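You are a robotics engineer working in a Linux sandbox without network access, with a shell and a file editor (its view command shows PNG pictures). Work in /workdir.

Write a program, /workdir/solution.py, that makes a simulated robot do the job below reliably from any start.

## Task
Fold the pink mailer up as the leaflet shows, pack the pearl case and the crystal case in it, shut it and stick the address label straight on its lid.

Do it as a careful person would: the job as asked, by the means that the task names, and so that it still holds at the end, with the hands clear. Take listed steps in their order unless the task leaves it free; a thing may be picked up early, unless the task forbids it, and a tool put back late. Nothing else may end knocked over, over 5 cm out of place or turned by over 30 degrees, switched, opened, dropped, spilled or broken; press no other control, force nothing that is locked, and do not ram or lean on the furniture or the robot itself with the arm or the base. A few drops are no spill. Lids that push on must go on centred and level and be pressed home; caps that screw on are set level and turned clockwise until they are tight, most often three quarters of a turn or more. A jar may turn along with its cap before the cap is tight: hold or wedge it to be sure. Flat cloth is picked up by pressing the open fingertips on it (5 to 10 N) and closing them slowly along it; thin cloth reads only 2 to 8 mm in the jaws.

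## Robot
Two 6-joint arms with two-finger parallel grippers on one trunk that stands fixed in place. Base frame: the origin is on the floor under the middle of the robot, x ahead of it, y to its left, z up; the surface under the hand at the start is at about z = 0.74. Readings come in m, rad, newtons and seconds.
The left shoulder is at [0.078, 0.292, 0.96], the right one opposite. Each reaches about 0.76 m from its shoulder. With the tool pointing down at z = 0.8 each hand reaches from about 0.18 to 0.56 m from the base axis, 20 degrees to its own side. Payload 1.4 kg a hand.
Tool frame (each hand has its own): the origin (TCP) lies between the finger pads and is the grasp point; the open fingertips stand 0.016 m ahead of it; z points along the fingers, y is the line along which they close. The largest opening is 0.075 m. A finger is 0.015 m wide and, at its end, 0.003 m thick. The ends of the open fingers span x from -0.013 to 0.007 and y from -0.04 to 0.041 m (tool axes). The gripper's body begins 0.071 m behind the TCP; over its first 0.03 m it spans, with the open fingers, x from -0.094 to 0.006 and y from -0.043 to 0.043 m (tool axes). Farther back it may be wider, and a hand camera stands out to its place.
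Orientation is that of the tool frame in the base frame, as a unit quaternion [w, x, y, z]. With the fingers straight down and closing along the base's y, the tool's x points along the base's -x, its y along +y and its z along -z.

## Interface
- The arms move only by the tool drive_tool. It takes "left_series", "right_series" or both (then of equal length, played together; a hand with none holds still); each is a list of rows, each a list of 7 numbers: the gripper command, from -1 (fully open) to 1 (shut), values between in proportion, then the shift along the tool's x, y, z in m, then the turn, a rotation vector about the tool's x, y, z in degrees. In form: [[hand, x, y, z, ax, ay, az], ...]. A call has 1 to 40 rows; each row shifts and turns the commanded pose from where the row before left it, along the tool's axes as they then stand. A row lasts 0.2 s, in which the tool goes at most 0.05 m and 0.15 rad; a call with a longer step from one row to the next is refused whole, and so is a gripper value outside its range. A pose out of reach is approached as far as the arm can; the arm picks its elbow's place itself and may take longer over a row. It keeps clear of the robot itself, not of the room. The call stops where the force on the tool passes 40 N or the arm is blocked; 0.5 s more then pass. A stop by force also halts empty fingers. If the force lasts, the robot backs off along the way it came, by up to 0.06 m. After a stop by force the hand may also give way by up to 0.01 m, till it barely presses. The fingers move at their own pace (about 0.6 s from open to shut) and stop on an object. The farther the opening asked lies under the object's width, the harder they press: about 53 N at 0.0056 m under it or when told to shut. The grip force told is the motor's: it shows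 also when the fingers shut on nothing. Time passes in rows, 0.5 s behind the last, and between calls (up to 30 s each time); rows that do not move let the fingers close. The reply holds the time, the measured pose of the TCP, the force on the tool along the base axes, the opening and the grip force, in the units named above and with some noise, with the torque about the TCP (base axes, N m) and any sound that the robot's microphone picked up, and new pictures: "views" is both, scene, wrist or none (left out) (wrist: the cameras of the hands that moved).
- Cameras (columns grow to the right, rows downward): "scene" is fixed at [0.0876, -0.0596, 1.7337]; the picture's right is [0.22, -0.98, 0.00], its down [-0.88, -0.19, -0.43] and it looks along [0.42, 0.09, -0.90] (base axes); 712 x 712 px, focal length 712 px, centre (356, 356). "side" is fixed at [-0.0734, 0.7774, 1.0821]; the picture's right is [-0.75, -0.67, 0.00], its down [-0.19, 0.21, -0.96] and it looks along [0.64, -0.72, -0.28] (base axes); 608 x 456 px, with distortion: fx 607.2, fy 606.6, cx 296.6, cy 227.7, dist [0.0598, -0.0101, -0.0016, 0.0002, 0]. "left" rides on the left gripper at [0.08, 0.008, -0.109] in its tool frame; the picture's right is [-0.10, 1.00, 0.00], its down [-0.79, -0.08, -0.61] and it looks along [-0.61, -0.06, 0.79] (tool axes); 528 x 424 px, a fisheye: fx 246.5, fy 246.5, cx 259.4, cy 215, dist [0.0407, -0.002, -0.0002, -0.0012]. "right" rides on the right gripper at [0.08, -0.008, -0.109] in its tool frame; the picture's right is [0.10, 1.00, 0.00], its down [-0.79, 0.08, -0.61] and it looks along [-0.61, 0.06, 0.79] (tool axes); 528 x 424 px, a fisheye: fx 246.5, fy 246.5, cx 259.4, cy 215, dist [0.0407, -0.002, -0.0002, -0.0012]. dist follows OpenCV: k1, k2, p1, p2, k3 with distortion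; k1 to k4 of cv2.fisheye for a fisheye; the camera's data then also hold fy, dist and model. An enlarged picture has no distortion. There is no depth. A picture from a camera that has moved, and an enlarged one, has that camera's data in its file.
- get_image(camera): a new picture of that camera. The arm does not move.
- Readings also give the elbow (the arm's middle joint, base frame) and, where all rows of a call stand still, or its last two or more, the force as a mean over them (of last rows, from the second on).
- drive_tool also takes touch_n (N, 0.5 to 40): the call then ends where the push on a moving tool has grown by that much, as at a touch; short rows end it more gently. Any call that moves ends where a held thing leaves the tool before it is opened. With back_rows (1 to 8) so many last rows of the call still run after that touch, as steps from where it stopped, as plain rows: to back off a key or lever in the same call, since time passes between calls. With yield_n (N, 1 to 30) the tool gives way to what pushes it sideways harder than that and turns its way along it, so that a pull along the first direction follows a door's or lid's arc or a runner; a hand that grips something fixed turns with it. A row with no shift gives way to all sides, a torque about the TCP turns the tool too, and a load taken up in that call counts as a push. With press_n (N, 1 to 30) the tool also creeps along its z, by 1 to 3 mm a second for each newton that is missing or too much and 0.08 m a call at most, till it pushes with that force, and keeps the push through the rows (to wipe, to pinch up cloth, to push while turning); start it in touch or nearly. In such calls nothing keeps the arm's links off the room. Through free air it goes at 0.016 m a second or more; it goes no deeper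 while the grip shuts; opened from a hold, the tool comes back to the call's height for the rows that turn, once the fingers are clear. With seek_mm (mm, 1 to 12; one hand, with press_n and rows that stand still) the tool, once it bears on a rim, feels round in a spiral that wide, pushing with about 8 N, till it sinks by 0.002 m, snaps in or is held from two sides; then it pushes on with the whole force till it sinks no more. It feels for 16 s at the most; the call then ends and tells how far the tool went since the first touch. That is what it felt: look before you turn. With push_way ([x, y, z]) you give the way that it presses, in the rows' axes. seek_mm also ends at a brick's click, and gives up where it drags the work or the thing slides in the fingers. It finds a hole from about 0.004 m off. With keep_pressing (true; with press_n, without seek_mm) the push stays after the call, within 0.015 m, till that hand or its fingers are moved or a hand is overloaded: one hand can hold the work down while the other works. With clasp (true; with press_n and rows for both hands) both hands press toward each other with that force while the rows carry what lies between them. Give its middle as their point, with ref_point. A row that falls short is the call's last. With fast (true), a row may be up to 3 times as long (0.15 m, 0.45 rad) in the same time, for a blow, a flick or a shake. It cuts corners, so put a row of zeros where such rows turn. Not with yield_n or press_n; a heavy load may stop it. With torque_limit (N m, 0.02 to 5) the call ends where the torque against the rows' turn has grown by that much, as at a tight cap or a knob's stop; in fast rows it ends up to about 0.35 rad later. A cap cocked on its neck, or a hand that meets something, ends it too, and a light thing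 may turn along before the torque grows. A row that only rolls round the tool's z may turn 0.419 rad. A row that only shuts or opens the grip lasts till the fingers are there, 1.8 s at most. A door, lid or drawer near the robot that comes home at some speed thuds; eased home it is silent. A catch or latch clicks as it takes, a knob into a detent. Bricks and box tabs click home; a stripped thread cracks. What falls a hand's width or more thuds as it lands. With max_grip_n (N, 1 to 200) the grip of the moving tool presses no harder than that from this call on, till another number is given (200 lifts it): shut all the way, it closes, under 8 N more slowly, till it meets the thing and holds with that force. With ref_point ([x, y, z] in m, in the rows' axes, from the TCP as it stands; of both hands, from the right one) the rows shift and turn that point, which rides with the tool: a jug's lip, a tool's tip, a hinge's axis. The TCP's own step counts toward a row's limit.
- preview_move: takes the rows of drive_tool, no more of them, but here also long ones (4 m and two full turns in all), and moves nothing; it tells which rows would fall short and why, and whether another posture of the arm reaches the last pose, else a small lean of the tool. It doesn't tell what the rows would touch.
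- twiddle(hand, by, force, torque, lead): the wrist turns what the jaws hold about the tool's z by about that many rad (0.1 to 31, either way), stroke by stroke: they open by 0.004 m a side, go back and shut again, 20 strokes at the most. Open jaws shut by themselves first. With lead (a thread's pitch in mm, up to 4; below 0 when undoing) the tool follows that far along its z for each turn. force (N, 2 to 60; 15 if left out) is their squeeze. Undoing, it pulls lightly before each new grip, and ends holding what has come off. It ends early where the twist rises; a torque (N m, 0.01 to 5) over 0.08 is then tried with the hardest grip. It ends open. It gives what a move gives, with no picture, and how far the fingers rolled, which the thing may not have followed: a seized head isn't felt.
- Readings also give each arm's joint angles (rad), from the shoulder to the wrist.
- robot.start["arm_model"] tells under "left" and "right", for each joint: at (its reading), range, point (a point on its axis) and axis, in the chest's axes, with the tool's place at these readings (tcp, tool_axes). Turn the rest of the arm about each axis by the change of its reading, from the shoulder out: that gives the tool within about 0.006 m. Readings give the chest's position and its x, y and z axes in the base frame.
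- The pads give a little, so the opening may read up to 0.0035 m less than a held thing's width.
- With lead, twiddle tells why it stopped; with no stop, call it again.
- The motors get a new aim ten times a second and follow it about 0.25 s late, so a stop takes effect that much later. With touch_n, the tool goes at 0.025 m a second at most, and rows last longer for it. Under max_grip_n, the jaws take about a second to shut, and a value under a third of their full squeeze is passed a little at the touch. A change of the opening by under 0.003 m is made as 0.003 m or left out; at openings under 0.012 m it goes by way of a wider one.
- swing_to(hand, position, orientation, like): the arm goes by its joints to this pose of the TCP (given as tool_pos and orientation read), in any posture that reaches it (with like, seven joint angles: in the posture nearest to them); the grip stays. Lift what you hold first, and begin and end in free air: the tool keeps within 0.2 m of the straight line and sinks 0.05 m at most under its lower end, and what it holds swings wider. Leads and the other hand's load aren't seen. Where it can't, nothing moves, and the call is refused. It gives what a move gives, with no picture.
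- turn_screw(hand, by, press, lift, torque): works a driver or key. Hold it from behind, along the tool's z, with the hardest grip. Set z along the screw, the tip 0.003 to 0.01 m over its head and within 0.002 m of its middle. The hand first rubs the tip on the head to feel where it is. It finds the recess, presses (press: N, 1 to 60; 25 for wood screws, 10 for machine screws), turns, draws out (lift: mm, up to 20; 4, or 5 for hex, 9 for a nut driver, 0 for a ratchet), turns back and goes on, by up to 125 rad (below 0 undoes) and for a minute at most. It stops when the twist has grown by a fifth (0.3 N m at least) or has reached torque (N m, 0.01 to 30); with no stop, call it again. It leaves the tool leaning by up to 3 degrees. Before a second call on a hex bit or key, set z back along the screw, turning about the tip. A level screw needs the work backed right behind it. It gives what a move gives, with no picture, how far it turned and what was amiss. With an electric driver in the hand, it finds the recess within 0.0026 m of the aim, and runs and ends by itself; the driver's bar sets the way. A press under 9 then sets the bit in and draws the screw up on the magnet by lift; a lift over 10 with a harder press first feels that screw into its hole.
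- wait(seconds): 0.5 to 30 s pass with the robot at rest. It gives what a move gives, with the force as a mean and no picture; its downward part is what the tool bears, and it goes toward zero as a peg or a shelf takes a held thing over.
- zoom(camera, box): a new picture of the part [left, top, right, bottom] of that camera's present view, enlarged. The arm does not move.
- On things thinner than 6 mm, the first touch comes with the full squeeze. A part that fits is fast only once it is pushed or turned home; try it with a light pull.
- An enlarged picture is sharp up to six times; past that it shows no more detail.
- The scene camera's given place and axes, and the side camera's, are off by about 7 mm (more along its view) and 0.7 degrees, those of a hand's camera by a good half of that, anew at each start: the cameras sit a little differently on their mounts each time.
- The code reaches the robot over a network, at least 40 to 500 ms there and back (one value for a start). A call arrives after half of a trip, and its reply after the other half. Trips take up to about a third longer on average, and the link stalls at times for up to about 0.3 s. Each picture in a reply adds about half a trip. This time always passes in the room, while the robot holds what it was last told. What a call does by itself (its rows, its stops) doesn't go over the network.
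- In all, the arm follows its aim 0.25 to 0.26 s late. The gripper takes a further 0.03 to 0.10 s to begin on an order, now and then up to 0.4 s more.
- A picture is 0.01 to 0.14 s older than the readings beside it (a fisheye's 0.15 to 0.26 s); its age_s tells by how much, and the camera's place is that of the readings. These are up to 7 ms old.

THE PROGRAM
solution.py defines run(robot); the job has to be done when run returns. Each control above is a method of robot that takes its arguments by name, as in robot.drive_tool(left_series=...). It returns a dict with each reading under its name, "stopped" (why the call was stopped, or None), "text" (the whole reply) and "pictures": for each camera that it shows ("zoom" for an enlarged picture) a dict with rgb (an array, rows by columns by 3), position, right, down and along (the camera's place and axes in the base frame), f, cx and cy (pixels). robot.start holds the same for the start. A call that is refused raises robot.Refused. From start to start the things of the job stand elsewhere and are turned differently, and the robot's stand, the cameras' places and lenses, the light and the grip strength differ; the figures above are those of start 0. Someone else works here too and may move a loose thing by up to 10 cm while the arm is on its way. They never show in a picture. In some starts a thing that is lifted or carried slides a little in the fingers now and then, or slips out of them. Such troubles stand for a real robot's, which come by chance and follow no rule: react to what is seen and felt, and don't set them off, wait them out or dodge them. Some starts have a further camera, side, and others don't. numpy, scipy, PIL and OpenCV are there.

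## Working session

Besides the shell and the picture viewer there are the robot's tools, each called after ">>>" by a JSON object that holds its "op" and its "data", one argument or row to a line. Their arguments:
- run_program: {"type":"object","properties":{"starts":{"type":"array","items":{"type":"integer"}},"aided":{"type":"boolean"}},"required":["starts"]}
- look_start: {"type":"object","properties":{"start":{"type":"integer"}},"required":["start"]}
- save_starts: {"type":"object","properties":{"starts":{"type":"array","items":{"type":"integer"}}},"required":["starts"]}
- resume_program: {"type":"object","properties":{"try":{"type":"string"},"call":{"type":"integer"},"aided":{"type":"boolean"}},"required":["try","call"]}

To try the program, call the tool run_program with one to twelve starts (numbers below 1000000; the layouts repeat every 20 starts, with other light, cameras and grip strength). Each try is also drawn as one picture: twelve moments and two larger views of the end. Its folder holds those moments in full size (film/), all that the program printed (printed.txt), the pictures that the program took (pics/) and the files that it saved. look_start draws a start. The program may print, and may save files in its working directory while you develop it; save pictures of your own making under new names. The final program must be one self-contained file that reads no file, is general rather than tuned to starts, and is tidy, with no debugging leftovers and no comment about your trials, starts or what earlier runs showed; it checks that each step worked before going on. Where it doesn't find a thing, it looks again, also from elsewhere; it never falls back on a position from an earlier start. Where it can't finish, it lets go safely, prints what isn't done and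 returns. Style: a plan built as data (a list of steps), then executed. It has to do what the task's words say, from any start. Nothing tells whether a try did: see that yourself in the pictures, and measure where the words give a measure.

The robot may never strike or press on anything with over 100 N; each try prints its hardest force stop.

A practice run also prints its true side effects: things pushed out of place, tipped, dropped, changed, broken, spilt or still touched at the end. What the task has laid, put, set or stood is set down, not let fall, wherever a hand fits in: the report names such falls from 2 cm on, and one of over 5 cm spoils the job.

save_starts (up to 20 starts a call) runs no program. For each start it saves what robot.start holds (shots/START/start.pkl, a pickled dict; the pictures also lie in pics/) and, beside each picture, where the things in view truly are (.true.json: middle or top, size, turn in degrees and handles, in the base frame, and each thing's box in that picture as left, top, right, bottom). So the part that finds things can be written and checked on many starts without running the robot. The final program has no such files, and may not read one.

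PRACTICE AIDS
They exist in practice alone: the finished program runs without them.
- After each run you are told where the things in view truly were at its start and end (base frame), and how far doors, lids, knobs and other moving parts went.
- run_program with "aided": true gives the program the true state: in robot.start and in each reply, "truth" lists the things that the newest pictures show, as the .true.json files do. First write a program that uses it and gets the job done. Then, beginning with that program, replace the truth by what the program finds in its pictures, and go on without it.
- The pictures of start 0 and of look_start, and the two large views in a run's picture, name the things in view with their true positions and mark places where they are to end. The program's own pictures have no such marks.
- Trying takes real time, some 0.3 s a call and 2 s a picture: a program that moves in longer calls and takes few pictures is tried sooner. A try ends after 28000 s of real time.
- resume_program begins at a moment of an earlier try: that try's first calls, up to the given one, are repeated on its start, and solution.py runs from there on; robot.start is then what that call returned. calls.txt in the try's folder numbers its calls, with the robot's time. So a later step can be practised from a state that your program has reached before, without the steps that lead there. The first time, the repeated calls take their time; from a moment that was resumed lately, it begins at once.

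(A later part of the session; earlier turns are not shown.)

```bash
cd /workdir/dev; ls; wc -l [a-s]_*.py; cat p_job.py
```

```text
a_core.py
aims.pkl
ap
attic
b_rig.py
beam.pkl
bld
c_flat.py
clr.py
d_cal.py
dry
dryall
e_card.py
ed.py
exp1.py
f_see.py
fl.py
g_room.py
lg
lk.py
lk2.py
lk3.py
looks.py
m_moves.py
mont
n_cases.py
off.py
p_job.py
seg
sm
snap
snaps
t1.py
t10.py
t11.py
t12.py
t13.py
t14.py
t15.py
t16.py
t17.py
t18.py
t19.py
t2.py
t20.py
t21.py
t22.py
t23.py
t24.py
t25.py
t26.py
t27.py
t28.py
t29.py
t3.py
t4.py
t5.py
t6.py
t7.py
t8.py
t9.py
t_bm.py
t_fd.py
t_tr.py
t_v.py
x_cal2.py
x_exp.py
x_f1.py
x_flip.py
x_lk2.py
x_lk3.py
x_lk4.py
x_lock.py
x_p3.py
x_peel.py
x_peel2.py
x_peel3.py
x_prev.py
x_t1.py
x_truth.py
y_dev.py
   260 a_core.py
   189 b_rig.py
   123 c_flat.py
   129 d_cal.py
    66 e_card.py
   404 f_see.py
    76 g_room.py
   430 m_moves.py
   123 n_cases.py
   648 p_job.py
  2448 total


# ---------------------------------------------------------------- carrying moves out

TRAY_FLOOR = (0.16, 0.1, 0.02)     # where a case is clear of the wings and the tuck flap
APART = 0.02        # the two wrists have to keep this far apart, m
AMPLE = 0.014       # more room than this is no better, m
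STATIONS = np.array([(x, y, yaw) for x in np.arange(0.27, 0.45, 0.01) for y in np.arange(-0.14, 0.15, 0.02)
                     for yaw in range(-138, -47, 6)])
SPOTS = np.array([(x, y, 0) for x in np.arange(0.25, 0.66, 0.025) for y in np.arange(-0.55, 0.56, 0.025)])
AROUND = np.mgrid[-0.27:0.271:0.005, -0.27:0.271:0.005].reshape(2, -1).T
BEARINGS = [(0, 0, 0), (60, 0, 0), (-70, 0, 0), (0, 20, 180), (0, 15, 90), (-70, 15, 0)]    # body, tilt and lean of a left hand that slides things
FOLLOWING = 0.62    # the share of the fingertips' way that a thing under them follows
POSTS = [(0.35, 0.25, 0), (0.30, 0.42, 70), (0.42, 0.19, 0), (0.30, 0.17, -50)]    # where the left hand looks round from: x, y, body
DETOURS = list(product((0, -0.07, -0.15, 0.06), (0, 0.08, 0.16), (0, 0.05, 0.11)))


def rehearse(moves, before=()):
    """The poses that moves lead each hand through, and those that the two hands have at once: [{hand: (tips, axes, gaps)}]."""
    def unlike(a, b):
        return np.linalg.norm(a.tip - b.tip) + 0.1 * np.linalg.norm(a.axes - b.axes) + abs(a.gap - b.gap)

    now, kept = dict(before), {}
    for verb, hand, aims, _ in moves:
        for i, one in enumerate(aims, 1):
            now[hand] = completed(one, now.get(hand, one))
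            for hands, least in (((hand,), 0.002 if i == len(aims) else 0.01), (HANDS, 0.025)):
                if now.keys() >= set(hands) and all(sum(unlike(now[h], old[h]) for h in hands) > least for old in kept.setdefault(hands, [])):
                    kept[hands].append(dict(now))
        if verb in ('leave', 'spare'):
            now.pop(hand, None)
    return [{h: [np.array([old[h][i] for old in frames]) for i in range(3)] for h in hands} for hands, frames in kept.items()]


def differing(a, b):
    """About how far (m) the mailer's rim moves between two poses."""
    return np.linalg.norm((a - b)[..., :2], axis=-1) + 0.002 * np.abs(wrap((a - b)[..., 2]))


def moved(one, pose):
    """An aim of a thing's own frame in the base frame."""
    origin, axes = placed(pose)
    changes = {'tip': lambda v: origin + axes @ v, 'axes': lambda v: axes @ v, 'push': lambda v: np.r_[axes @ v[:3], axes @ v[3:]]}
    return one._replace(**{key: change(getattr(one, key)) for key, change in changes.items() if getattr(one, key) is not None})


class Job:
    """What is known about the things, and the means to move among them."""

    def __init__(self, robot):
        self.rig = Rig(robot)
        self.poses = {}
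        self.angles = dict.fromkeys(list(PANELS)[1:], 0.0)
        self.packed = set()
        self.room = None
        self.busy = {}      # the hands that touch something, with their last aims in that thing's frame
        self.kept = None    # the one of them that must not let go
        self.carried = {}   # what each hand carries
        self.seat = None    # where the feeder presented the label
        self.pinch = None
        self.working = []   # the creases that the present step bends

    def fingertip(self, hand):
        """Where a hand is in the mailer's frame."""
        origin, axes = placed(self.poses['mailer'])
        return axes.T @ (self.rig.where(hand)[0] - origin)

    def blocks(self, but=None):
        """The cases that lie on the table."""
        return {name: Block(self.poses[name], size) for name, size in CASES.items()
                if name not in (but, *self.packed, *self.carried.values())}

    def state(self):
        return np.r_[self.poses['mailer'], [self.angles[name] for name in CREASES]]

    def card(self):
        return cKDTree(in_room(self.poses['mailer'], card_points(self.angles)))

    def lookout(self, hand):
        return Aim(np.array([0.36 - SIGN[hand] * 0.04, np.clip(self.poses['mailer'][1], -0.1, 0.1) + SIGN[hand] * 0.25, 0.93]),
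                   stance(0, 6, 180), 0.0 if hand in self.carried else OPENING)

    def leeway(self, hand, tips, axes, gaps, blocks=(), card=None):
        """By how much (m) each of these poses of a hand is within reach and clear of everything."""
        arm = self.rig.arms[hand]
        postures = arm.read_at(tips, axes)
        balls = hull(tips, axes, gaps)
        clear = np.fmin(self.room.clearance(balls), from_blocks(BEAM[:1], hull(*arm.pose(postures), gaps))) - 0.005
        clear = np.minimum(clear, from_blocks(blocks, balls))
        if card:
            clear = np.minimum(clear, card.query(balls, distance_upper_bound=0.08)[0])
        ends = balls[..., FINGERTIPS, :]
        footing = np.where(ends[..., 2] < TABLE + 0.008, on_map(self.room.top, ends) - 0.006, 1.0)
        barred = [np.linalg.norm(tips - bad.tip, axis=-1) + 0.06 * np.linalg.norm(axes - bad.axes, axis=(-2, -1)) - 0.02 for bad in self.rig.barred[hand]]
        return np.min([(clear - BALLS).min(-1), footing.min(-1), 0.25 * (arm.margin(postures) - 0.04), *barred], 0)

    def slack(self, rehearsal, poses, blocks=(), card=None):
        """The least leeway of rehearsed moves, for each pose of the thing that they are meant for."""
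        least = np.full(len(poses), 1.0)
        for part in sorted(rehearsal, key=len):
            hopeful = least > -0.01
            turns = placed(poses[hopeful])[1][:, None]
            there = {hand: (in_room(poses[hopeful], tips), turns @ axes, gaps) for hand, (tips, axes, gaps) in part.items()}
            room = AMPLE + 4 * (apart(self.rig.arms, there) - APART) if len(part) == 2 else self.leeway(*part, *next(iter(there.values())), blocks, card)
            least[hopeful] = np.minimum(least[hopeful], room.min(1, initial=1.0))
        return least

    def perform(self, moves, thing='mailer'):
        for verb, hand, aims, options in (move for move in moves if move.verb != 'spare'):
            for one in aims:
                self.busy[hand] = completed(one, self.busy.get(hand, one))
            arguments = [hand, [moved(one, self.poses[thing]) for one in aims]] if hand else []
            getattr(self, verb)(*arguments, **options)

    def swing(self, hand, goal, rest=0):
        """Take the freest of many ways to the goal."""
        rig, card, blocks, other = self.rig, self.card(), self.blocks().values(), self.rig.aim[OTHER[hand]]
        rig.correct(hand, -rig.arms[hand].shift)
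        tips, axes = rig.arms[hand].arc(rig.aim[hand][:2], goal[:2], 0.04)
        if np.isnan(tips).any():
            rig.bar(hand, goal)
        bump = np.sin(np.linspace(0, np.pi, len(tips) + 1)[1:, None])
        ways = np.array([tips + np.minimum(steep * bump, 1) * detour * [1, SIGN[hand], 1] for steep in (2, 1) for detour in DETOURS])
        turns = np.broadcast_to(axes, ways.shape + (3,))
        room = np.minimum(self.leeway(hand, ways, turns, goal.gap, blocks, card),
                          apart(rig.arms, {hand: (ways, turns, goal.gap), OTHER[hand]: other[:3]}) - APART)
        if hand in self.carried:
            room = np.minimum(room, card.query(ways, distance_upper_bound=0.08)[0] - 0.04)
        strain = np.clip(0.02 - rig.arms[hand].margin(rig.arms[hand].read_at(ways, turns)), 0, None)
        best = np.argmin((np.clip(AMPLE - room, 0, None) ** 2 + 10 * strain).sum(1) + 2e-4 * np.abs(ways - tips).max(1).sum(1))
        log_way(hand, room[best], best)
        way = [Aim(tip, turned, goal.gap, FREE) for tip, turned in zip(ways[best], axes)]
        rig.travel({hand: way[(len(way) - 1) % 2::2]}, rest=rest, carrying=hand in self.carried)

    def withdraw(self, hand):
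        if hand not in self.busy and np.linalg.norm(self.rig.aim[hand].tip - self.lookout(hand).tip) > 0.05:
            self.swing(hand, self.lookout(hand), rest=2)

    def approach(self, hand, aims, by):
        self.withdraw(OTHER[hand])
        self.swing(hand, aims[0], rest=2)
        if by:
            self.glance(hand, by)

    def play(self, ways, **options):
        stop = self.rig.play(ways, carrying=bool(self.carried.keys() & ways.keys()), **options)
        if stop:
            raise Trouble(f'a hand was stopped: {stop}')

    def go(self, hand, aims, settle=False, **options):
        self.play({hand: aims}, **options)
        if settle:
            self.rig.settle(hand)

    def leave(self, hand, aims, **options):
        self.carried.pop(hand, None)
        if aims:
            self.go(hand, aims, **options)
        self.busy.pop(hand, None)
        self.kept = None if self.kept == hand else self.kept
        self.swing(hand, self.lookout(hand), rest=2)

    def expect(self, fact, otherwise):
        if not fact:
            raise Trouble(otherwise)

    def bearing(self, hand, _):
        self.expect(np.linalg.norm(self.rig.where(hand)[0] - self.rig.aim[hand].tip) < 0.014, f'the {hand} hand has missed its hold')

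    def keep(self, hand, _):
        self.expect(self.holds(hand, CARD), 'the card is not in the fingers')
        self.kept = hand

    def creased(self, bent):
        self.angles.update(bent)

    def hold(self, seconds):
        self.rig.call('wait', seconds=seconds)

    def holds(self, hand, width):
        return -np.interp(width, [0.002, 0.04], [0.001, 0.007]) < self.rig.gap(hand) - width < 0.003

    def held(self, hand, _, name, width):
        self.expect(self.holds(hand, width), f'the {name} is not in the fingers')
        self.carried[hand] = name

    def sticky(self, hand, _):
        self.carried[hand] = 'label'

    def recover(self):
        """Let go of whatever the hands touch, but not of the label, and draw them back."""
        if self.kept and not self.holds(self.kept, CARD):
            self.kept = None
        for hand in sorted(self.busy.keys() - {self.kept}, key=self.rig.gap, reverse=True):
            now = self.rig.aim[hand]
            gap = 0.0 if self.carried.get(hand) == 'label' else min(max(self.rig.gap(hand), now.gap) + 0.012, OPENING)
            ways = now.tip + np.array([(0.045, 0.035), (0.045, 0), (0, 0.035), (0.015, 0)]) @ [UP, -now.axes[:, 2]]
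            clear = ways[np.argmax(np.minimum(self.leeway(hand, ways, np.array([now.axes] * 4), gap), 0.005))]
            self.rig.play({hand: [Aim(push=FREE), Aim(gap=gap, rows=3), Aim(clear)]}, step=0.015, max_grip_n=200 if gap else 30)
            if gap:
                self.carried.pop(hand, None)
            del self.busy[hand]
            self.withdraw(hand)

    # ------------------------------------------------------------ looking

    def glance(self, hand, name):
        """Check from close by that a thing is still in its place, and learn how far the hand is off there."""
        view, pose, tip = self.rig.see(hand), self.poses[name], self.rig.aim[hand].tip
        if name == 'mailer':
            edges, kind = card_edges([view], self.state()), OF_CARD
        elif name == 'label':
            edges, kind = label_edges([view], pose, FEEDER[2]), OF_LABEL
        else:
            edges, kind = case_edges([view], name, pose, self.state()), OF_BLOCK
        shift, share = seeming_shift(view, edges[0], kind, tip)
        log_glance(self, hand, name, view, shift, share)
        if share < 0.35 or np.linalg.norm(shift) > (0.015 if share > 0.6 else 0.008):
            raise Trouble(f'the {name} is not where it was')
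        self.rig.correct(hand, -shift)

    def close_views(self):
        """What the free hands' cameras and the fixed ones show of the mailer."""
        free = [hand for hand in HANDS if hand not in self.busy]
        for hand in free:
            self.withdraw(hand)
        points = in_room(self.poses['mailer'], card_points(self.angles, True))
        return [view for view in [self.rig.see(hand) for hand in free] + [self.rig.see(name, points, 20) for name in self.rig.fixed] if view]

    def look_round(self):
        """More and more views of the whole table, from one post after another."""
        free, views = [hand for hand in HANDS if hand not in self.busy], []
        for x, y, body in POSTS:
            posts = {hand: self.lookout(hand)._replace(tip=np.array([x, SIGN[hand] * y, 0.98]), axes=stance(SIGN[hand] * body, 10, 180)) for hand in free}
            self.rig.travel({hand: self.rig.direct(hand, post) for hand, post in posts.items()}, rest=2)
            views += [self.rig.see(name) for name in (*free, *self.rig.fixed)]
            yield views

    def look(self, bent=None):
        """Find the mailer anew; `bent` tells which creases should have changed, and to what."""
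        bent, before, pose = bent or {}, dict(self.angles), self.poses['mailer']
        raised = [name for name in CREASES if name in bent or abs(before[name]) > 4]
        self.angles.update(bent)
        for views in chain([self.close_views()], self.look_round()):
            fits = [find_card(views[-6:], pose, self.angles, bent)]
            if any(abs(before[name] - angle) > 20 for name, angle in bent.items()):
                fits += [fit for fit in [find_card(views[-6:], pose, before, bent)] if fit[2] > fits[0][2] + 0.05]
            if fits[-1][2] < 0.68:
                fits += [find_card(views[-6:], start, before, raised) for start in (pose, pink_middle(views, pose, before))]
            found, angles, share = max(fits, key=lambda fit: fit[2])
            log_look(self, views[-6:], bent, found, angles, share)
            if share > 0.58:
                self.poses['mailer'], self.angles = found, angles
                return views
        raise Trouble('the mailer is not to be seen')

    def locate(self, *names, least=1):
        """Find cases or the label anew, from at least so many posts."""
        missing = set(names)
        for count, views in enumerate(self.look_round(), 1):
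            for name in sorted(missing) if count >= least else ():
                pose, share = find_label(views) if name == 'label' else find_case(views, name, self.state())
                log_locate(self, views, name, pose, share)
                near = share and np.linalg.norm((pose - self.poses.get(name, pose))[:2]) < 0.12
                if share > (0.5 if count == len(POSTS) else 0.7 if near else 0.85):
< truncated lines 359-452 >
...ute, way), placed(route)
        gone = np.linalg.norm(tips - tips[0], axis=-1)
        footing = np.minimum(off.query(np.array(way)[..., :2])[0] - 0.014 - 0.1 * gone, 0.12 - gone)
        strokes = {hand: [] for hand in HANDS}
        for hand, (body, tilt, lean) in product(set(HANDS) - set(self.carried), BEARINGS):
            axes = stance(SIGN[hand] * body, tilt, SIGN[hand] * lean)
            ends = tips + 0.005 * np.sin(np.radians(tilt)) * UP
            balls = (hull(ends, axes, 0.014) - origins[:, None, None]) @ turns[:, None]
            rooms = [self.leeway(hand, ends + over * UP, np.broadcast_to(axes, ends.shape + (3,)), 0.014, self.blocks(name).values())
                     for over in (0, 0.07)] + [footing, (raised.query(balls, distance_upper_bound=0.06)[0] - BALLS).min(-1) - 0.004]
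            steps = np.cumprod(np.min(rooms, 0) > 0, 0).sum(0)
            strokes[hand] += [(count, ends[:, i], axes) for i, count in enumerate(steps) if count > 2]
        return strokes

    def drag(self, name, route, points, height):
        """Slide a thing along the first part of the route under the fingertips: of both hands if they can, for one cannot turn it."""
        strokes = self.strokes(name, route, points, height)
        teams = [(0.01 * one[0], {hand: one}) for hand in HANDS for one in strokes[hand]]
        teams += [(min(a[0], b[0]) + 25 * min(np.linalg.norm(a[1][0] - b[1][0]), 0.24), {'left': a, 'right': b})
                  for a in strokes['left'] for b in strokes['right'] if a[1][0, 1] > b[1][0, 1] + 0.09]
        for _, team in sorted(teams, key=lambda team: -team[0]):
            count = min(steps for steps, _, _ in team.values())
            poses = {hand: (tips[:count], np.array([axes] * count), 0.014) for hand, (_, tips, axes) in team.items()}
            if len(team) == 1 or apart(self.rig.arms, poses).min() > APART:
                break
        else:
            raise Trouble(f'no hand can slide the {name}')
        log('  drag', name, count, 'of', len(route), [(h, t[0].round(2), a[0][:, 0].round(1)) for h, (t, a, _) in poses.items()])

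        def over(hand, i, height, force=0, pull=0, rows=1):
            tips, axes, gap = poses[hand]
            return Aim(tips[i] + height * UP, axes[i], gap, push(pull * unit(tips[i] - tips[i - 1]) - force * UP), rows)

        for hand in team:
            self.swing(hand, over(hand, 0, 0.07))
        self.busy.update(dict.fromkeys(team))
        self.play({h: [over(h, 0, 0.005), over(h, 0, 0, rows=2), over(h, 0, 0, 5.5)] for h in team}, rest=1)
        self.play({h: [over(h, i, 0, 5.5, 3.3) for i in range(1, count)] for h in team}, step=0.012, rest=2)
        self.poses[name] = route[count - 1]
        self.play({h: [over(h, -1, 0, 3), over(h, -1, 0), over(h, -1, 0.07)] for h in team})
        for hand in team:
            self.leave(hand, [])

    # ------------------------------------------------------------ moving the cases

    def ways_to_take(self, name, candidates):
        """Those of the grips by which the case can be taken, each with its leeway."""
        pose, blocks, card = self.poses[name][None], self.blocks(name).values(), self.card()
        rated = [(self.slack(rehearse(take(name, grip, 2)), pose, blocks, card)[0], grip) for grip in candidates]
        return [(min(room, AMPLE), grip) for room, grip in rated if room > 0]

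    def carry(self, name, grip, goal, floor=0):
        """Take a case to the goal, or back to where it was if it cannot be set down there."""
        start = self.poses[name]
        try:
            self.perform(take(name, grip), name)
            self.poses[name] = goal
            self.perform(put(name, grip, floor), name)
        except Trouble:
            if grip.hand in self.carried and self.holds(grip.hand, grip.width / 1000):
                self.poses[name] = start
                self.play({grip.hand: [Aim(np.r_[self.rig.aim[grip.hand].tip[:2], TABLE + CARRY / 1000], push=FREE)]})
                self.perform(put(name, grip), name)
            self.carried.clear()
            raise

    def stow(self, names, swept):
        """Set one of these cases down well away from the swept points, where it will be easy to pack."""
        self.locate(*names)
        away = cKDTree(swept[swept[:, 2] < TABLE + 0.06, :2]).query(SPOTS[:, :2])[0]
        for name in names:
            blocks, card, free = self.blocks(name).values(), self.card(), self.bare(name)
            merit = np.minimum(away, 0.14) - 0.15 * np.linalg.norm(SPOTS[:, :2] - self.poses[name][:2], axis=1)
            spots = SPOTS[np.argsort(-np.where((free > 0.055) & (away > 0.055), merit, -1))[:30]]
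            goals = (spots[:, None] + np.arange(0, 180, 20)[:, None] * UP).reshape(-1, 3)
            handy = np.max([self.slack(rehearse(take(name, grip)), goals, blocks, card) for grip in grips(name, [PACKING_LEAN])], 0)
            for _, grip in sorted(self.ways_to_take(name, grips(name, (20, 35, 5, 50, -15), True)), key=lambda way: -way[0]):
                both = np.concatenate([goals, goals + 180 * UP])
                room = np.minimum(self.slack(rehearse(put(name, grip)), both, blocks, card), np.tile(handy, 2))
                if room.max() > 0.005:
                    goal = both[np.argmax(np.minimum(room, AMPLE) - 0.0003 * np.tile(np.arange(len(goals)) // 9, 2))]
                    log('  stow', name, self.poses[name].round(3), grip, goal.round(3))
                    return self.carry(name, grip, goal)
        self.fetch(names[0])

    def bare(self, name):
        """How much bare table there is round each spot, if this case is not counted."""
        places = SPOTS + TABLE * UP
        return np.min([on_map(self.room.top, places), self.room.clearance(places), from_blocks(self.blocks(name).values(), places) - 0.02], 0)

    def fetch(self, name):
        """Slide a case that no hand can take to the nearest spot where one can."""
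        start, blocks, card = self.poses[name], self.blocks(name).values(), self.card()
        goals = SPOTS[(self.bare(name) > 0.045) & (card.query(SPOTS + TABLE * UP)[0] > 0.05)] + start * UP
        room = np.max([self.slack(rehearse(take(name, grip, 2)), goals, blocks, card) for grip in grips(name, (35, 5))], 0)
        goal = goals[np.argmax(np.minimum(room, AMPLE) - 0.15 * np.linalg.norm(goals - start, axis=1))]
        length, width, height = CASES[name]
        top = AROUND[(np.abs(AROUND) < [length / 2, width / 2]).all(1)]
        self.drag(name, np.linspace(start, goal, 12), np.c_[top, np.full(len(top), height)], height)


# ---------------------------------------------------------------- the steps; each one checks that it has worked

def measure(job):
    job.poses['mailer'] = calibrate(job.rig)


def survey(job):
    views = job.locate('label', *CASES, least=3)
    job.room = Room(views, job.poses['mailer'], Block(feeder_pose(job.poses['label']), FEEDER))
    job.look()


def bend(job, wanted, moves, *arguments):
    """Make the moves unless the creases are at the wanted angles already: {crease: (least, usual, most)}."""
    def amiss():
        return [name for name, (least, _, most) in wanted.items() if not least <= job.angles[name] <= most]

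    job.working = list(wanted)
    if amiss():
        job.make_room(moves(job, *arguments))
        job.perform(moves(job, *arguments))
        job.look({name: usual for name, (_, usual, _) in wanted.items()})
    for name in amiss():
        raise Trouble(f'the {name} stands at {job.angles[name]:.0f} degrees')


def lock(job, hand, moves):
    """Roll a side wall over and lock it."""
    job.working = ['back'] + [f'{hand} {name}' for name in ('outer', 'top', 'inner')]
    if job.kept or not latched(job, hand):
        job.make_room(moves(job))
        job.perform(moves(job))
    job.look(dict.fromkeys(job.working, 89.7))
    job.expect(min(job.angles[name] for name in job.working) > 80, f'the {hand} wall has not locked')


def pack(job, name, place):
    """Take a case and set it down on the tray's floor, `place` mm right of the middle."""
    def in_tray(grip):
        return np.r_[in_room(job.poses['mailer'], [(place / 1000, 0.004, 0)])[0, :2], job.poses['mailer'][2] + 90 - grip.body]

    for _ in range(5):
        job.locate(name)
        corners = in_room(job.poses[name], [(x, y, 0) for x in (-0.5, 0.5) for y in (-0.5, 0.5)] * np.array(CASES[name]))
        if from_blocks([Block(job.poses['mailer'], TRAY_FLOOR, -0.01)], corners).max() < 0:
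            return job.packed.add(name)
        job.make_room([go('left', *[aim((place, 4, z), pointing(0, PACKING_LEAN, 180), 55) for z in (7, CARRY)])])
        ways = [(min(room, job.slack(rehearse(put(name, grip, 1.6)), in_tray(grip)[None])[0]), grip)
                for room, grip in job.ways_to_take(name, grips(name, [PACKING_LEAN]))]
        room, grip = max(ways, default=(0, None))
        log('  pack', name, room, grip)
        if room > 0:
            job.carry(name, grip, in_tray(grip), 1.6)
        else:
            job.stow([name], job.card().data)
        job.look()
    raise Trouble(f'the {name} is not in the mailer')


def choose_pinch(job):
    """The first of the roomiest ways to take the label by which it can also be laid on the lid."""
    job.room.feeder = Block(feeder_pose(job.seat), np.subtract(FEEDER, 0.014))     # now the fingers have to come close to it
    rooms = {pinch: min(job.slack(rehearse(peel(pinch)), job.seat[None])[0], 0.005) for pinch in PINCHES}
    for pinch in sorted(rooms, key=rooms.get, reverse=True):
        if rooms[pinch] > -0.015 and job.rating(rehearse(stick(pinch)), STATIONS).max() > 0.005:
            log('  pinch', pinch, rooms[pinch])
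            return pinch
    raise Trouble('no hand can reach the label')


def label_on_feeder(job, views):
    """Where the label lies, at its seat or behind it, and how well the views bear that out."""
    way = heading(job.seat[2] + 90)
    return max((fit_label(views, job.seat + back * way) for back in np.arange(0, 0.05, 0.012)), key=lambda fit: fit[1])


def slipped_back(job):
    """Find the label anew. Returns how far (mm) it has slipped back from where its feeder presented it."""
    for views in job.look_round() if job.seat is not None else ():
        pose, share = label_on_feeder(job, views)
        log_locate(job, views, 'label', pose, share)
        if share > 0.7:
            job.poses['label'] = pose
            return 1000 * (pose - job.seat) @ heading(pose[2] + 90)
    before = job.poses['label']
    job.locate('label')
    found, job.poses['label'] = job.poses['label'], before
    job.expect(np.linalg.norm((found - before)[:2]) < 0.12, 'the label is not on its feeder')
    job.poses['label'] = job.seat = found
    return 0


def peel_label(job):
    if not job.carried:
        job.expect(slipped_back(job) < 12, 'the label has slipped back on its feeder')
        job.pinch = choose_pinch(job)
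        job.make_room(stick(job.pinch))
        job.perform(peel(job.pinch), 'label')
        job.busy.clear()
        job.withdraw(job.pinch.hand)
    share = label_on_feeder(job, [job.rig.see(name) for name in (job.pinch.hand, *job.rig.fixed)])[1]
    log('  note left on feeder', round(share, 2))
    if share > 0.5:
        job.carried.clear()
        raise Trouble('the label is still on its feeder')


def label_on_lid(job):
    """Where on the lid the label lies (mm)."""
    views, (origin, axes) = job.look(), placed(job.poses['mailer'])
    pose, share = fit_label(views, np.r_[(origin + axes @ np.r_[LABEL_AT, 0] / 1000)[:2], job.poses['mailer'][2]], LID_TOP / 1000)
    log_case(job, views, 'label', (pose, share))
    if share < 0.4:
        raise Trouble('the label is not on the lid')
    return 1000 * (axes.T @ (placed(pose)[0] - origin))[:2]


def stick_label(job):
    if job.carried:
        job.make_room(stick(job.pinch))
        job.perform(stick(job.pinch))
    label_on_lid(job)


def smooth_label(job):
    middle = label_on_lid(job)
    job.make_room(smooth('left', middle))
    job.perform(smooth('left', middle))
    label_on_lid(job)


# ---------------------------------------------------------------- the plan

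PLAN = [('measure the arms against the mailer', measure),
        ('look round', survey),
        *[(f'loosen the {h} inner wall', bend, {f'{h} inner': (13, 19, 180)}, flip, h, f'{h} inner', 0, 0, 42) for h in HANDS],
        *[step for h in HANDS for step in (
            (f'lift the {h} back ear', bend, {f'{h} back ear': (6.5, 10, 180)}, flip, h, f'{h} back ear', 72, 0, 33),
            (f'fold the {h} back ear', bend, {f'{h} back ear': (88, 98, 125)}, sweep, h, f'{h} back ear', 74, 0, 25, 0, 163,
             (-SIDE[h] * 45, -20), pointing(0, 15, SIDE[h] * 90), 1.2))],
        ('lift the front wall', bend, {'front': (11, 18, 180)}, flip, 'left', 'front', -70, -90, 35),
        ('raise the front wall', bend, {'front': (81, 89, 98)}, sweep, 'left', 'front', -66, -90, 1, 75, 159, (55, 0), pointing(0, 32, -90), 3.5),
        *[(f'fold the {h} front ear', bend, {f'{h} front ear': (86, 98, 135)}, fold_front_ear, h) for h in HANDS[::-1]],
        ('lift the back wall', bend, {'back': (24, 35, 95)}, lift_back),
        ('lock the left side wall', lock, 'left', lock_left),
        ('lock the right side wall', lock, 'right', lock_right),
        ('pack the crystal case', pack, 'crystal case', 30),
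        ('pack the pearl case', pack, 'pearl case', -30),
        *[(f'fold the {h} wing', bend, {f'{h} wing': (83, 91, 100)}, fold_wing, h) for h in HANDS[::-1]],
        ('fold the tuck flap', bend, {'tuck': (52, 62, 130), 'lid': (-40, -12, 40)}, fold_tuck),
        ('shut the lid', bend, {'lid': (85, 90, 95)}, shut),
        ('peel the label off its feeder', peel_label),
        ('lay the label on the lid', stick_label),
        ('press the label on', smooth_label)]
TRIES = 6


def attempt(job, step, *arguments):
    """Carry a step out, afresh after each trouble. Returns the last trouble, or None if the step is done."""
    job.working, job.rig.barred = [], {hand: [] for hand in HANDS}
    for count in range(TRIES):
        try:
            if count and job.room:
                job.recover()
                job.look({name: job.angles[name] for name in job.working})
            return step(job, *arguments)
        except Trouble as trouble:
            log('  TROUBLE', trouble)
            last = trouble
    return last


def let_go(job):
    """Leave everything lying, with the hands clear."""
    job.kept = None
    job.recover()
    if job.carried:
        job.perform(put_back(job.pinch), 'label')


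def run(robot):
    job = Job(robot)
    for done, (name, *step) in enumerate(PLAN):
        trouble = attempt(job, *step)
        if trouble:
            print(f'Could not {name}: {trouble}. Not done: ' + '; '.join(name for name, *_ in PLAN[done:]) + '.')
            attempt(job, let_go)
            return
    print('The mailer is folded, packed, shut and labelled.')
```

```bash
cd /workdir/dev; cat n_cases.py; cat t29.py
```

```text
# ---------------------------------------------------------------- the cases

Grip = namedtuple('Grip', 'hand body lean width')
PACKING_LEAN = 35
CARRY = 85      # height at which a case passes over the tray's walls, mm


def grips(name, leans, across_length=False):
    """Ways to hold a case by two sides, with the hand leaning along them."""
    length, width, _ = np.array(CASES[name]) * 1000
    bodies = {0: width, 180: width} | ({90: length, -90: length} if across_length and length < 60 else {})
    return [Grip(hand, body, lean, size) for lean in leans for hand in HANDS for body, size in bodies.items()]


def on_case(grip, height, opened=None, force=0, rows=1):
    gap = 0 if opened is None else min(grip.width + opened, 75)
    return aim((0, 0, 5 + height), stance(grip.body, grip.lean, grip.body + 180), gap, force=-force * UP, rows=rows)


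def take(name, grip, floor=0):
    yield approach(grip.hand, on_case(grip, floor + 70, 22), name)
    yield go(grip.hand, on_case(grip, floor + 18, 22), rest=1, settle=True)
    yield go(grip.hand, on_case(grip, floor, 22), rest=2)
    yield go(grip.hand, on_case(grip, floor), rest=3, max_grip_n=45)
    yield held(grip.hand, name, grip.width)
    yield go(grip.hand, on_case(grip, floor + 20), on_case(grip, CARRY), step=0.02)


def put(name, grip, floor=0):
    yield approach(grip.hand, on_case(grip, CARRY), 'mailer' if floor else None)
    yield go(grip.hand, on_case(grip, floor + 10), step=0.015, rest=1, settle=True)
    yield held(grip.hand, name, grip.width)
    yield go(grip.hand, on_case(grip, floor, rows=2), on_case(grip, floor, force=2), rest=2)
    yield leave(grip.hand, on_case(grip, floor), on_case(grip, floor, 9, rows=4), on_case(grip, floor + 20, 9), on_case(grip, 95, 9), step=0.02)


# ---------------------------------------------------------------- the label

Pinch = namedtuple('Pinch', 'hand side tilt roll')      # the side of the gripper's body, and how the hand leans
PINCHES = [Pinch(hand, side, *how) for how in ((35, 0), (35, 20), (28, 0), (28, 20), (20, 0), (13, 0), (9, 0), (9, -15))
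           for side in (1, -1) for hand in HANDS]
STRIP = 26.7    # the length of the label's end that bends up, mm
PEELING = [(0, 0), (2, 8), (6, 16), (14, 25), (20, 45), (20, 80)]     # the fingers' way once they have it: along, up
LID_TOP = 54.5
LABEL_AT = (20, 2.5)    # where the leaflet shows the label's middle on the lid, mm


def pinching(pinch, tilt):
    """The hand's axes with the label running out of the fingers along y and downward."""
    return pointing(pinch.side * 90, tilt, 180) @ turn(Y, pinch.roll)


def scooping(pinch, angle, ahead=0, over=0, gap=None, rows=1):
    """An aim for the lower fingertip under the label's overhanging end, which it has bent up by this angle."""
    slope, (out, rise, _) = np.radians(pinch.tilt), STRIP * heading(angle)
    widest = min(17 / np.sin(slope), 75)
    height = min(rise, 20) - min(widest * np.sin(slope) - 2.5, 12)
    point = (0, STRIP - out + (rise - height) * np.tan(slope) + ahead - 500 * LABEL[1], 1000 * FEEDER[2] + height + over)
    return aim(point, pinching(pinch, pinch.tilt), widest if gap is None else gap, -Y, rows=rows)


def peeling(pinch, along, height, gap=0, rows=1):
    """An aim from where the end is pinched. By then it lies along the finger, for edge on it would be jolted off its feeder."""
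    return scooping(pinch, 80 - pinch.tilt, 1 + along, height, gap, rows)


def peel(pinch):
    """Scoop up the end that overhangs the feeder, pinch it and draw the label off."""
    def slowly(*aims, rest=2, **options):
        return go(pinch.hand, *aims, step=0.005, rest=rest, **options)

    back = 1 - pinch.tilt / 2
    yield approach(pinch.hand, scooping(pinch, 0, back, 45), 'label')
    yield go(pinch.hand, scooping(pinch, 0, back), rest=1, settle=True)
    yield slowly(scooping(pinch, 0, rows=2))
    yield sticky(pinch.hand)
    yield slowly(*[scooping(pinch, angle, 2 + (angle > 4), rows=2) for angle in np.linspace(4, 80 - pinch.tilt, 9)])
    yield slowly(*[peeling(pinch, 0, 0, gap) for gap in np.arange(0, 1000 * scooping(pinch, 0).gap + 1, 5)[::-1]], rest=4, max_grip_n=30)
    yield held(pinch.hand, 'label', 0)
    yield slowly(*[peeling(pinch, *place) for place in PEELING])


def put_back(pinch):
    down = [peeling(pinch, *place) for place in PEELING[::-1]]
    yield approach(pinch.hand, down[0], None)
    yield leave(pinch.hand, *down, peeling(pinch, 0, 0, 12, 4), peeling(pinch, -15, 10, 12), peeling(pinch, -15, 50, 12), step=0.005)


def stick(pinch):
    """Lay the label down from its far end on, hold it there with the other hand and slip the fingers out."""
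    hand, helper, reach = pinch.hand, OTHER[pinch.hand], 56

    def at(angle, gap=0, back=0, height=0, rows=1):
        end = np.array([LABEL_AT[0], LABEL_AT[1] + 33, LID_TOP])
        return aim(end + turn(X, -angle) @ (-reach * Y) - back * Y + height * UP, pinching(pinch, 50), gap, -Y, rows=rows)

    def pin(height, force=0, rows=1):
        axes = pointing(SIDE[helper] * 90, 30, -SIDE[helper] * 90)
        return aim((LABEL_AT[0], LABEL_AT[1] + 14, LID_TOP + height), axes, force=-force * UP, rows=rows)

    yield approach(hand, at(43, height=45))
    yield go(hand, at(43, height=8), rest=1, settle=True)
    yield go(hand, at(40), step=0.005, rest=2)
    yield go(hand, *[at(a) for a in np.linspace(40, 5, 8)], step=0.005, rest=2)
    yield approach(helper, pin(60))
    yield go(helper, pin(6), rest=1)
    yield go(helper, pin(0), pin(0, 5), step=0.005, rest=2)
    yield go(hand, at(5, 10, rows=3), at(5, 10, 12, 1), at(5, 10, 30, 1), step=0.005, rest=1)
    yield leave(hand, at(5, 10, 45, 10), at(5, 10, 45, 60), step=0.01)
    yield leave(helper, pin(0), pin(60))


def smooth(hand, middle):
    """Press the label on all along."""
    def at(along, height, force=0, rows=1):
        return aim((middle[0], middle[1] + along, LID_TOP + height), pointing(0), 36, force=-force * UP, rows=rows)

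    yield approach(hand, at(30, 60))
    for along in (30, 15, 0, -15, -30):
        yield go(hand, at(along, 8), at(along, 0), at(along, 0, 6, 2), Aim(rows=2), at(along, 0), at(along, 8), step=0.01)
    yield leave(hand, at(-30, 60))
exec(open('/workdir/dev/off.py').read()); exec(open('/workdir/dev/looks.py').read())
def white(views,pose):
    face=in_room(pose,[(x,y,FEEDER[2]) for x in np.linspace(-.022,.022,5) for y in np.linspace(-.01,.03,5)])
    return [round(float(v.sample(v.colours.white,v.project(face)).mean()),2) for v in views]
for run in ['112_start42','112_start22','112_start24','112_start44','112_start30','110_start22','110_start44','101_start50','101_start51','101_start52','101_start58']:
    seat=None; R=[r for r in load(run) if r['kind']=='locate' and r['name']=='label']
    for r in R[1:4] or R:
        vs=views_of(r)[-4:]
        if seat is None: t=r['truth']['address label']; seat=np.array([*t['centre'][:2],t['yaw']]); 
        class J: pass
        J.seat=seat; pose,q=label_on_feeder(J,vs); print(run,[v.name for v in vs],round(q,2),white(vs,pose))
```

```bash
cd /workdir/dev; sed -n 355,456p p_job.py
```

```text
        spots = top.data[np.unique((top.data / 0.025).round(), axis=0, return_index=True)[1]]
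        way = [np.c_[spots, np.full(len(spots), height)]]
        for a, b in zip(route, route[1:]):
            way.append(way[-1] + (in_room(b, way[-1]) - in_room(a, way[-1])) @ placed(b)[1] * (1 / FOLLOWING - 1))
        tips, (origins, turns) = in_room(route, way), placed(route)
        gone = np.linalg.norm(tips - tips[0], axis=-1)
        footing = np.minimum(off.query(np.array(way)[..., :2])[0] - 0.014 - 0.1 * gone, 0.12 - gone)
        strokes = {hand: [] for hand in HANDS}
        for hand, (body, tilt, lean) in product(set(HANDS) - set(self.carried), BEARINGS):
            axes = stance(SIGN[hand] * body, tilt, SIGN[hand] * lean)
            ends = tips + 0.005 * np.sin(np.radians(tilt)) * UP
            balls = (hull(ends, axes, 0.014) - origins[:, None, None]) @ turns[:, None]
            rooms = [self.leeway(hand, ends + over * UP, np.broadcast_to(axes, ends.shape + (3,)), 0.014, self.blocks(name).values())
                     for over in (0, 0.07)] + [footing, (raised.query(balls, distance_upper_bound=0.06)[0] - BALLS).min(-1) - 0.004]
            steps = np.cumprod(np.min(rooms, 0) > 0, 0).sum(0)
            strokes[hand] += [(count, ends[:, i], axes) for i, count in enumerate(steps) if count > 2]
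        return strokes

    def drag(self, name, route, points, height):
        """Slide a thing along the first part of the route under the fingertips: of both hands if they can, for one cannot turn it."""
        strokes = self.strokes(name, route, points, height)
        teams = [(0.01 * one[0], {hand: one}) for hand in HANDS for one in strokes[hand]]
        teams += [(min(a[0], b[0]) + 25 * min(np.linalg.norm(a[1][0] - b[1][0]), 0.24), {'left': a, 'right': b})
                  for a in strokes['left'] for b in strokes['right'] if a[1][0, 1] > b[1][0, 1] + 0.09]
        for _, team in sorted(teams, key=lambda team: -team[0]):
            count = min(steps for steps, _, _ in team.values())
            poses = {hand: (tips[:count], np.array([axes] * count), 0.014) for hand, (_, tips, axes) in team.items()}
            if len(team) == 1 or apart(self.rig.arms, poses).min() > APART:
                break
        else:
            raise Trouble(f'no hand can slide the {name}')
        log('  drag', name, count, 'of', len(route), [(h, t[0].round(2), a[0][:, 0].round(1)) for h, (t, a, _) in poses.items()])

        def over(hand, i, height, force=0, pull=0, rows=1):
            tips, axes, gap = poses[hand]
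            return Aim(tips[i] + height * UP, axes[i], gap, push(pull * unit(tips[i] - tips[i - 1]) - force * UP), rows)

        for hand in team:
            self.swing(hand, over(hand, 0, 0.07))
        self.busy.update(dict.fromkeys(team))
        self.play({h: [over(h, 0, 0.005), over(h, 0, 0, rows=2), over(h, 0, 0, 5.5)] for h in team}, rest=1)
        self.play({h: [over(h, i, 0, 5.5, 3.3) for i in range(1, count)] for h in team}, step=0.012, rest=2)
        self.poses[name] = route[count - 1]
        self.play({h: [over(h, -1, 0, 3), over(h, -1, 0), over(h, -1, 0.07)] for h in team})
        for hand in team:
            self.leave(hand, [])

    # ------------------------------------------------------------ moving the cases

    def ways_to_take(self, name, candidates):
        """Those of the grips by which the case can be taken, each with its leeway."""
        pose, blocks, card = self.poses[name][None], self.blocks(name).values(), self.card()
        rated = [(self.slack(rehearse(take(name, grip, 2)), pose, blocks, card)[0], grip) for grip in candidates]
        return [(min(room, AMPLE), grip) for room, grip in rated if room > 0]

    def carry(self, name, grip, goal, floor=0):
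        """Take a case to the goal, or back to where it was if it cannot be set down there."""
        start = self.poses[name]
        try:
            self.perform(take(name, grip), name)
            self.poses[name] = goal
            self.perform(put(name, grip, floor), name)
        except Trouble:
            if grip.hand in self.carried and self.holds(grip.hand, grip.width / 1000):
                self.poses[name] = start
                self.play({grip.hand: [Aim(np.r_[self.rig.aim[grip.hand].tip[:2], TABLE + CARRY / 1000], push=FREE)]})
                self.perform(put(name, grip), name)
            self.carried.clear()
            raise

    def stow(self, names, swept):
        """Set one of these cases down well away from the swept points, where it will be easy to pack."""
        self.locate(*names)
        away = cKDTree(swept[swept[:, 2] < TABLE + 0.06, :2]).query(SPOTS[:, :2])[0]
        for name in names:
            blocks, card, free = self.blocks(name).values(), self.card(), self.bare(name)
            merit = np.minimum(away, 0.14) - 0.15 * np.linalg.norm(SPOTS[:, :2] - self.poses[name][:2], axis=1)
            spots = SPOTS[np.argsort(-np.where((free > 0.055) & (away > 0.055), merit, -1))[:30]]
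            goals = (spots[:, None] + np.arange(0, 180, 20)[:, None] * UP).reshape(-1, 3)
            handy = np.max([self.slack(rehearse(take(name, grip)), goals, blocks, card) for grip in grips(name, [PACKING_LEAN])], 0)
            for _, grip in sorted(self.ways_to_take(name, grips(name, (20, 35, 5, 50, -15), True)), key=lambda way: -way[0]):
                both = np.concatenate([goals, goals + 180 * UP])
                room = np.minimum(self.slack(rehearse(put(name, grip)), both, blocks, card), np.tile(handy, 2))
                if room.max() > 0.005:
                    goal = both[np.argmax(np.minimum(room, AMPLE) - 0.0003 * np.tile(np.arange(len(goals)) // 9, 2))]
                    log('  stow', name, self.poses[name].round(3), grip, goal.round(3))
                    return self.carry(name, grip, goal)
        self.fetch(names[0])

    def bare(self, name):
        """How much bare table there is round each spot, if this case is not counted."""
        places = SPOTS + TABLE * UP
        return np.min([on_map(self.room.top, places), self.room.clearance(places), from_blocks(self.blocks(name).values(), places) - 0.02], 0)

    def fetch(self, name):
        """Slide a case that no hand can take to the nearest spot where one can."""
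        start, blocks, card = self.poses[name], self.blocks(name).values(), self.card()
        goals = SPOTS[(self.bare(name) > 0.045) & (card.query(SPOTS + TABLE * UP)[0] > 0.05)] + start * UP
        room = np.max([self.slack(rehearse(take(name, grip, 2)), goals, blocks, card) for grip in grips(name, (35, 5))], 0)
        goal = goals[np.argmax(np.minimum(room, AMPLE) - 0.15 * np.linalg.norm(goals - start, axis=1))]
        length, width, height = CASES[name]
        top = AROUND[(np.abs(AROUND) < [length / 2, width / 2]).all(1)]
```

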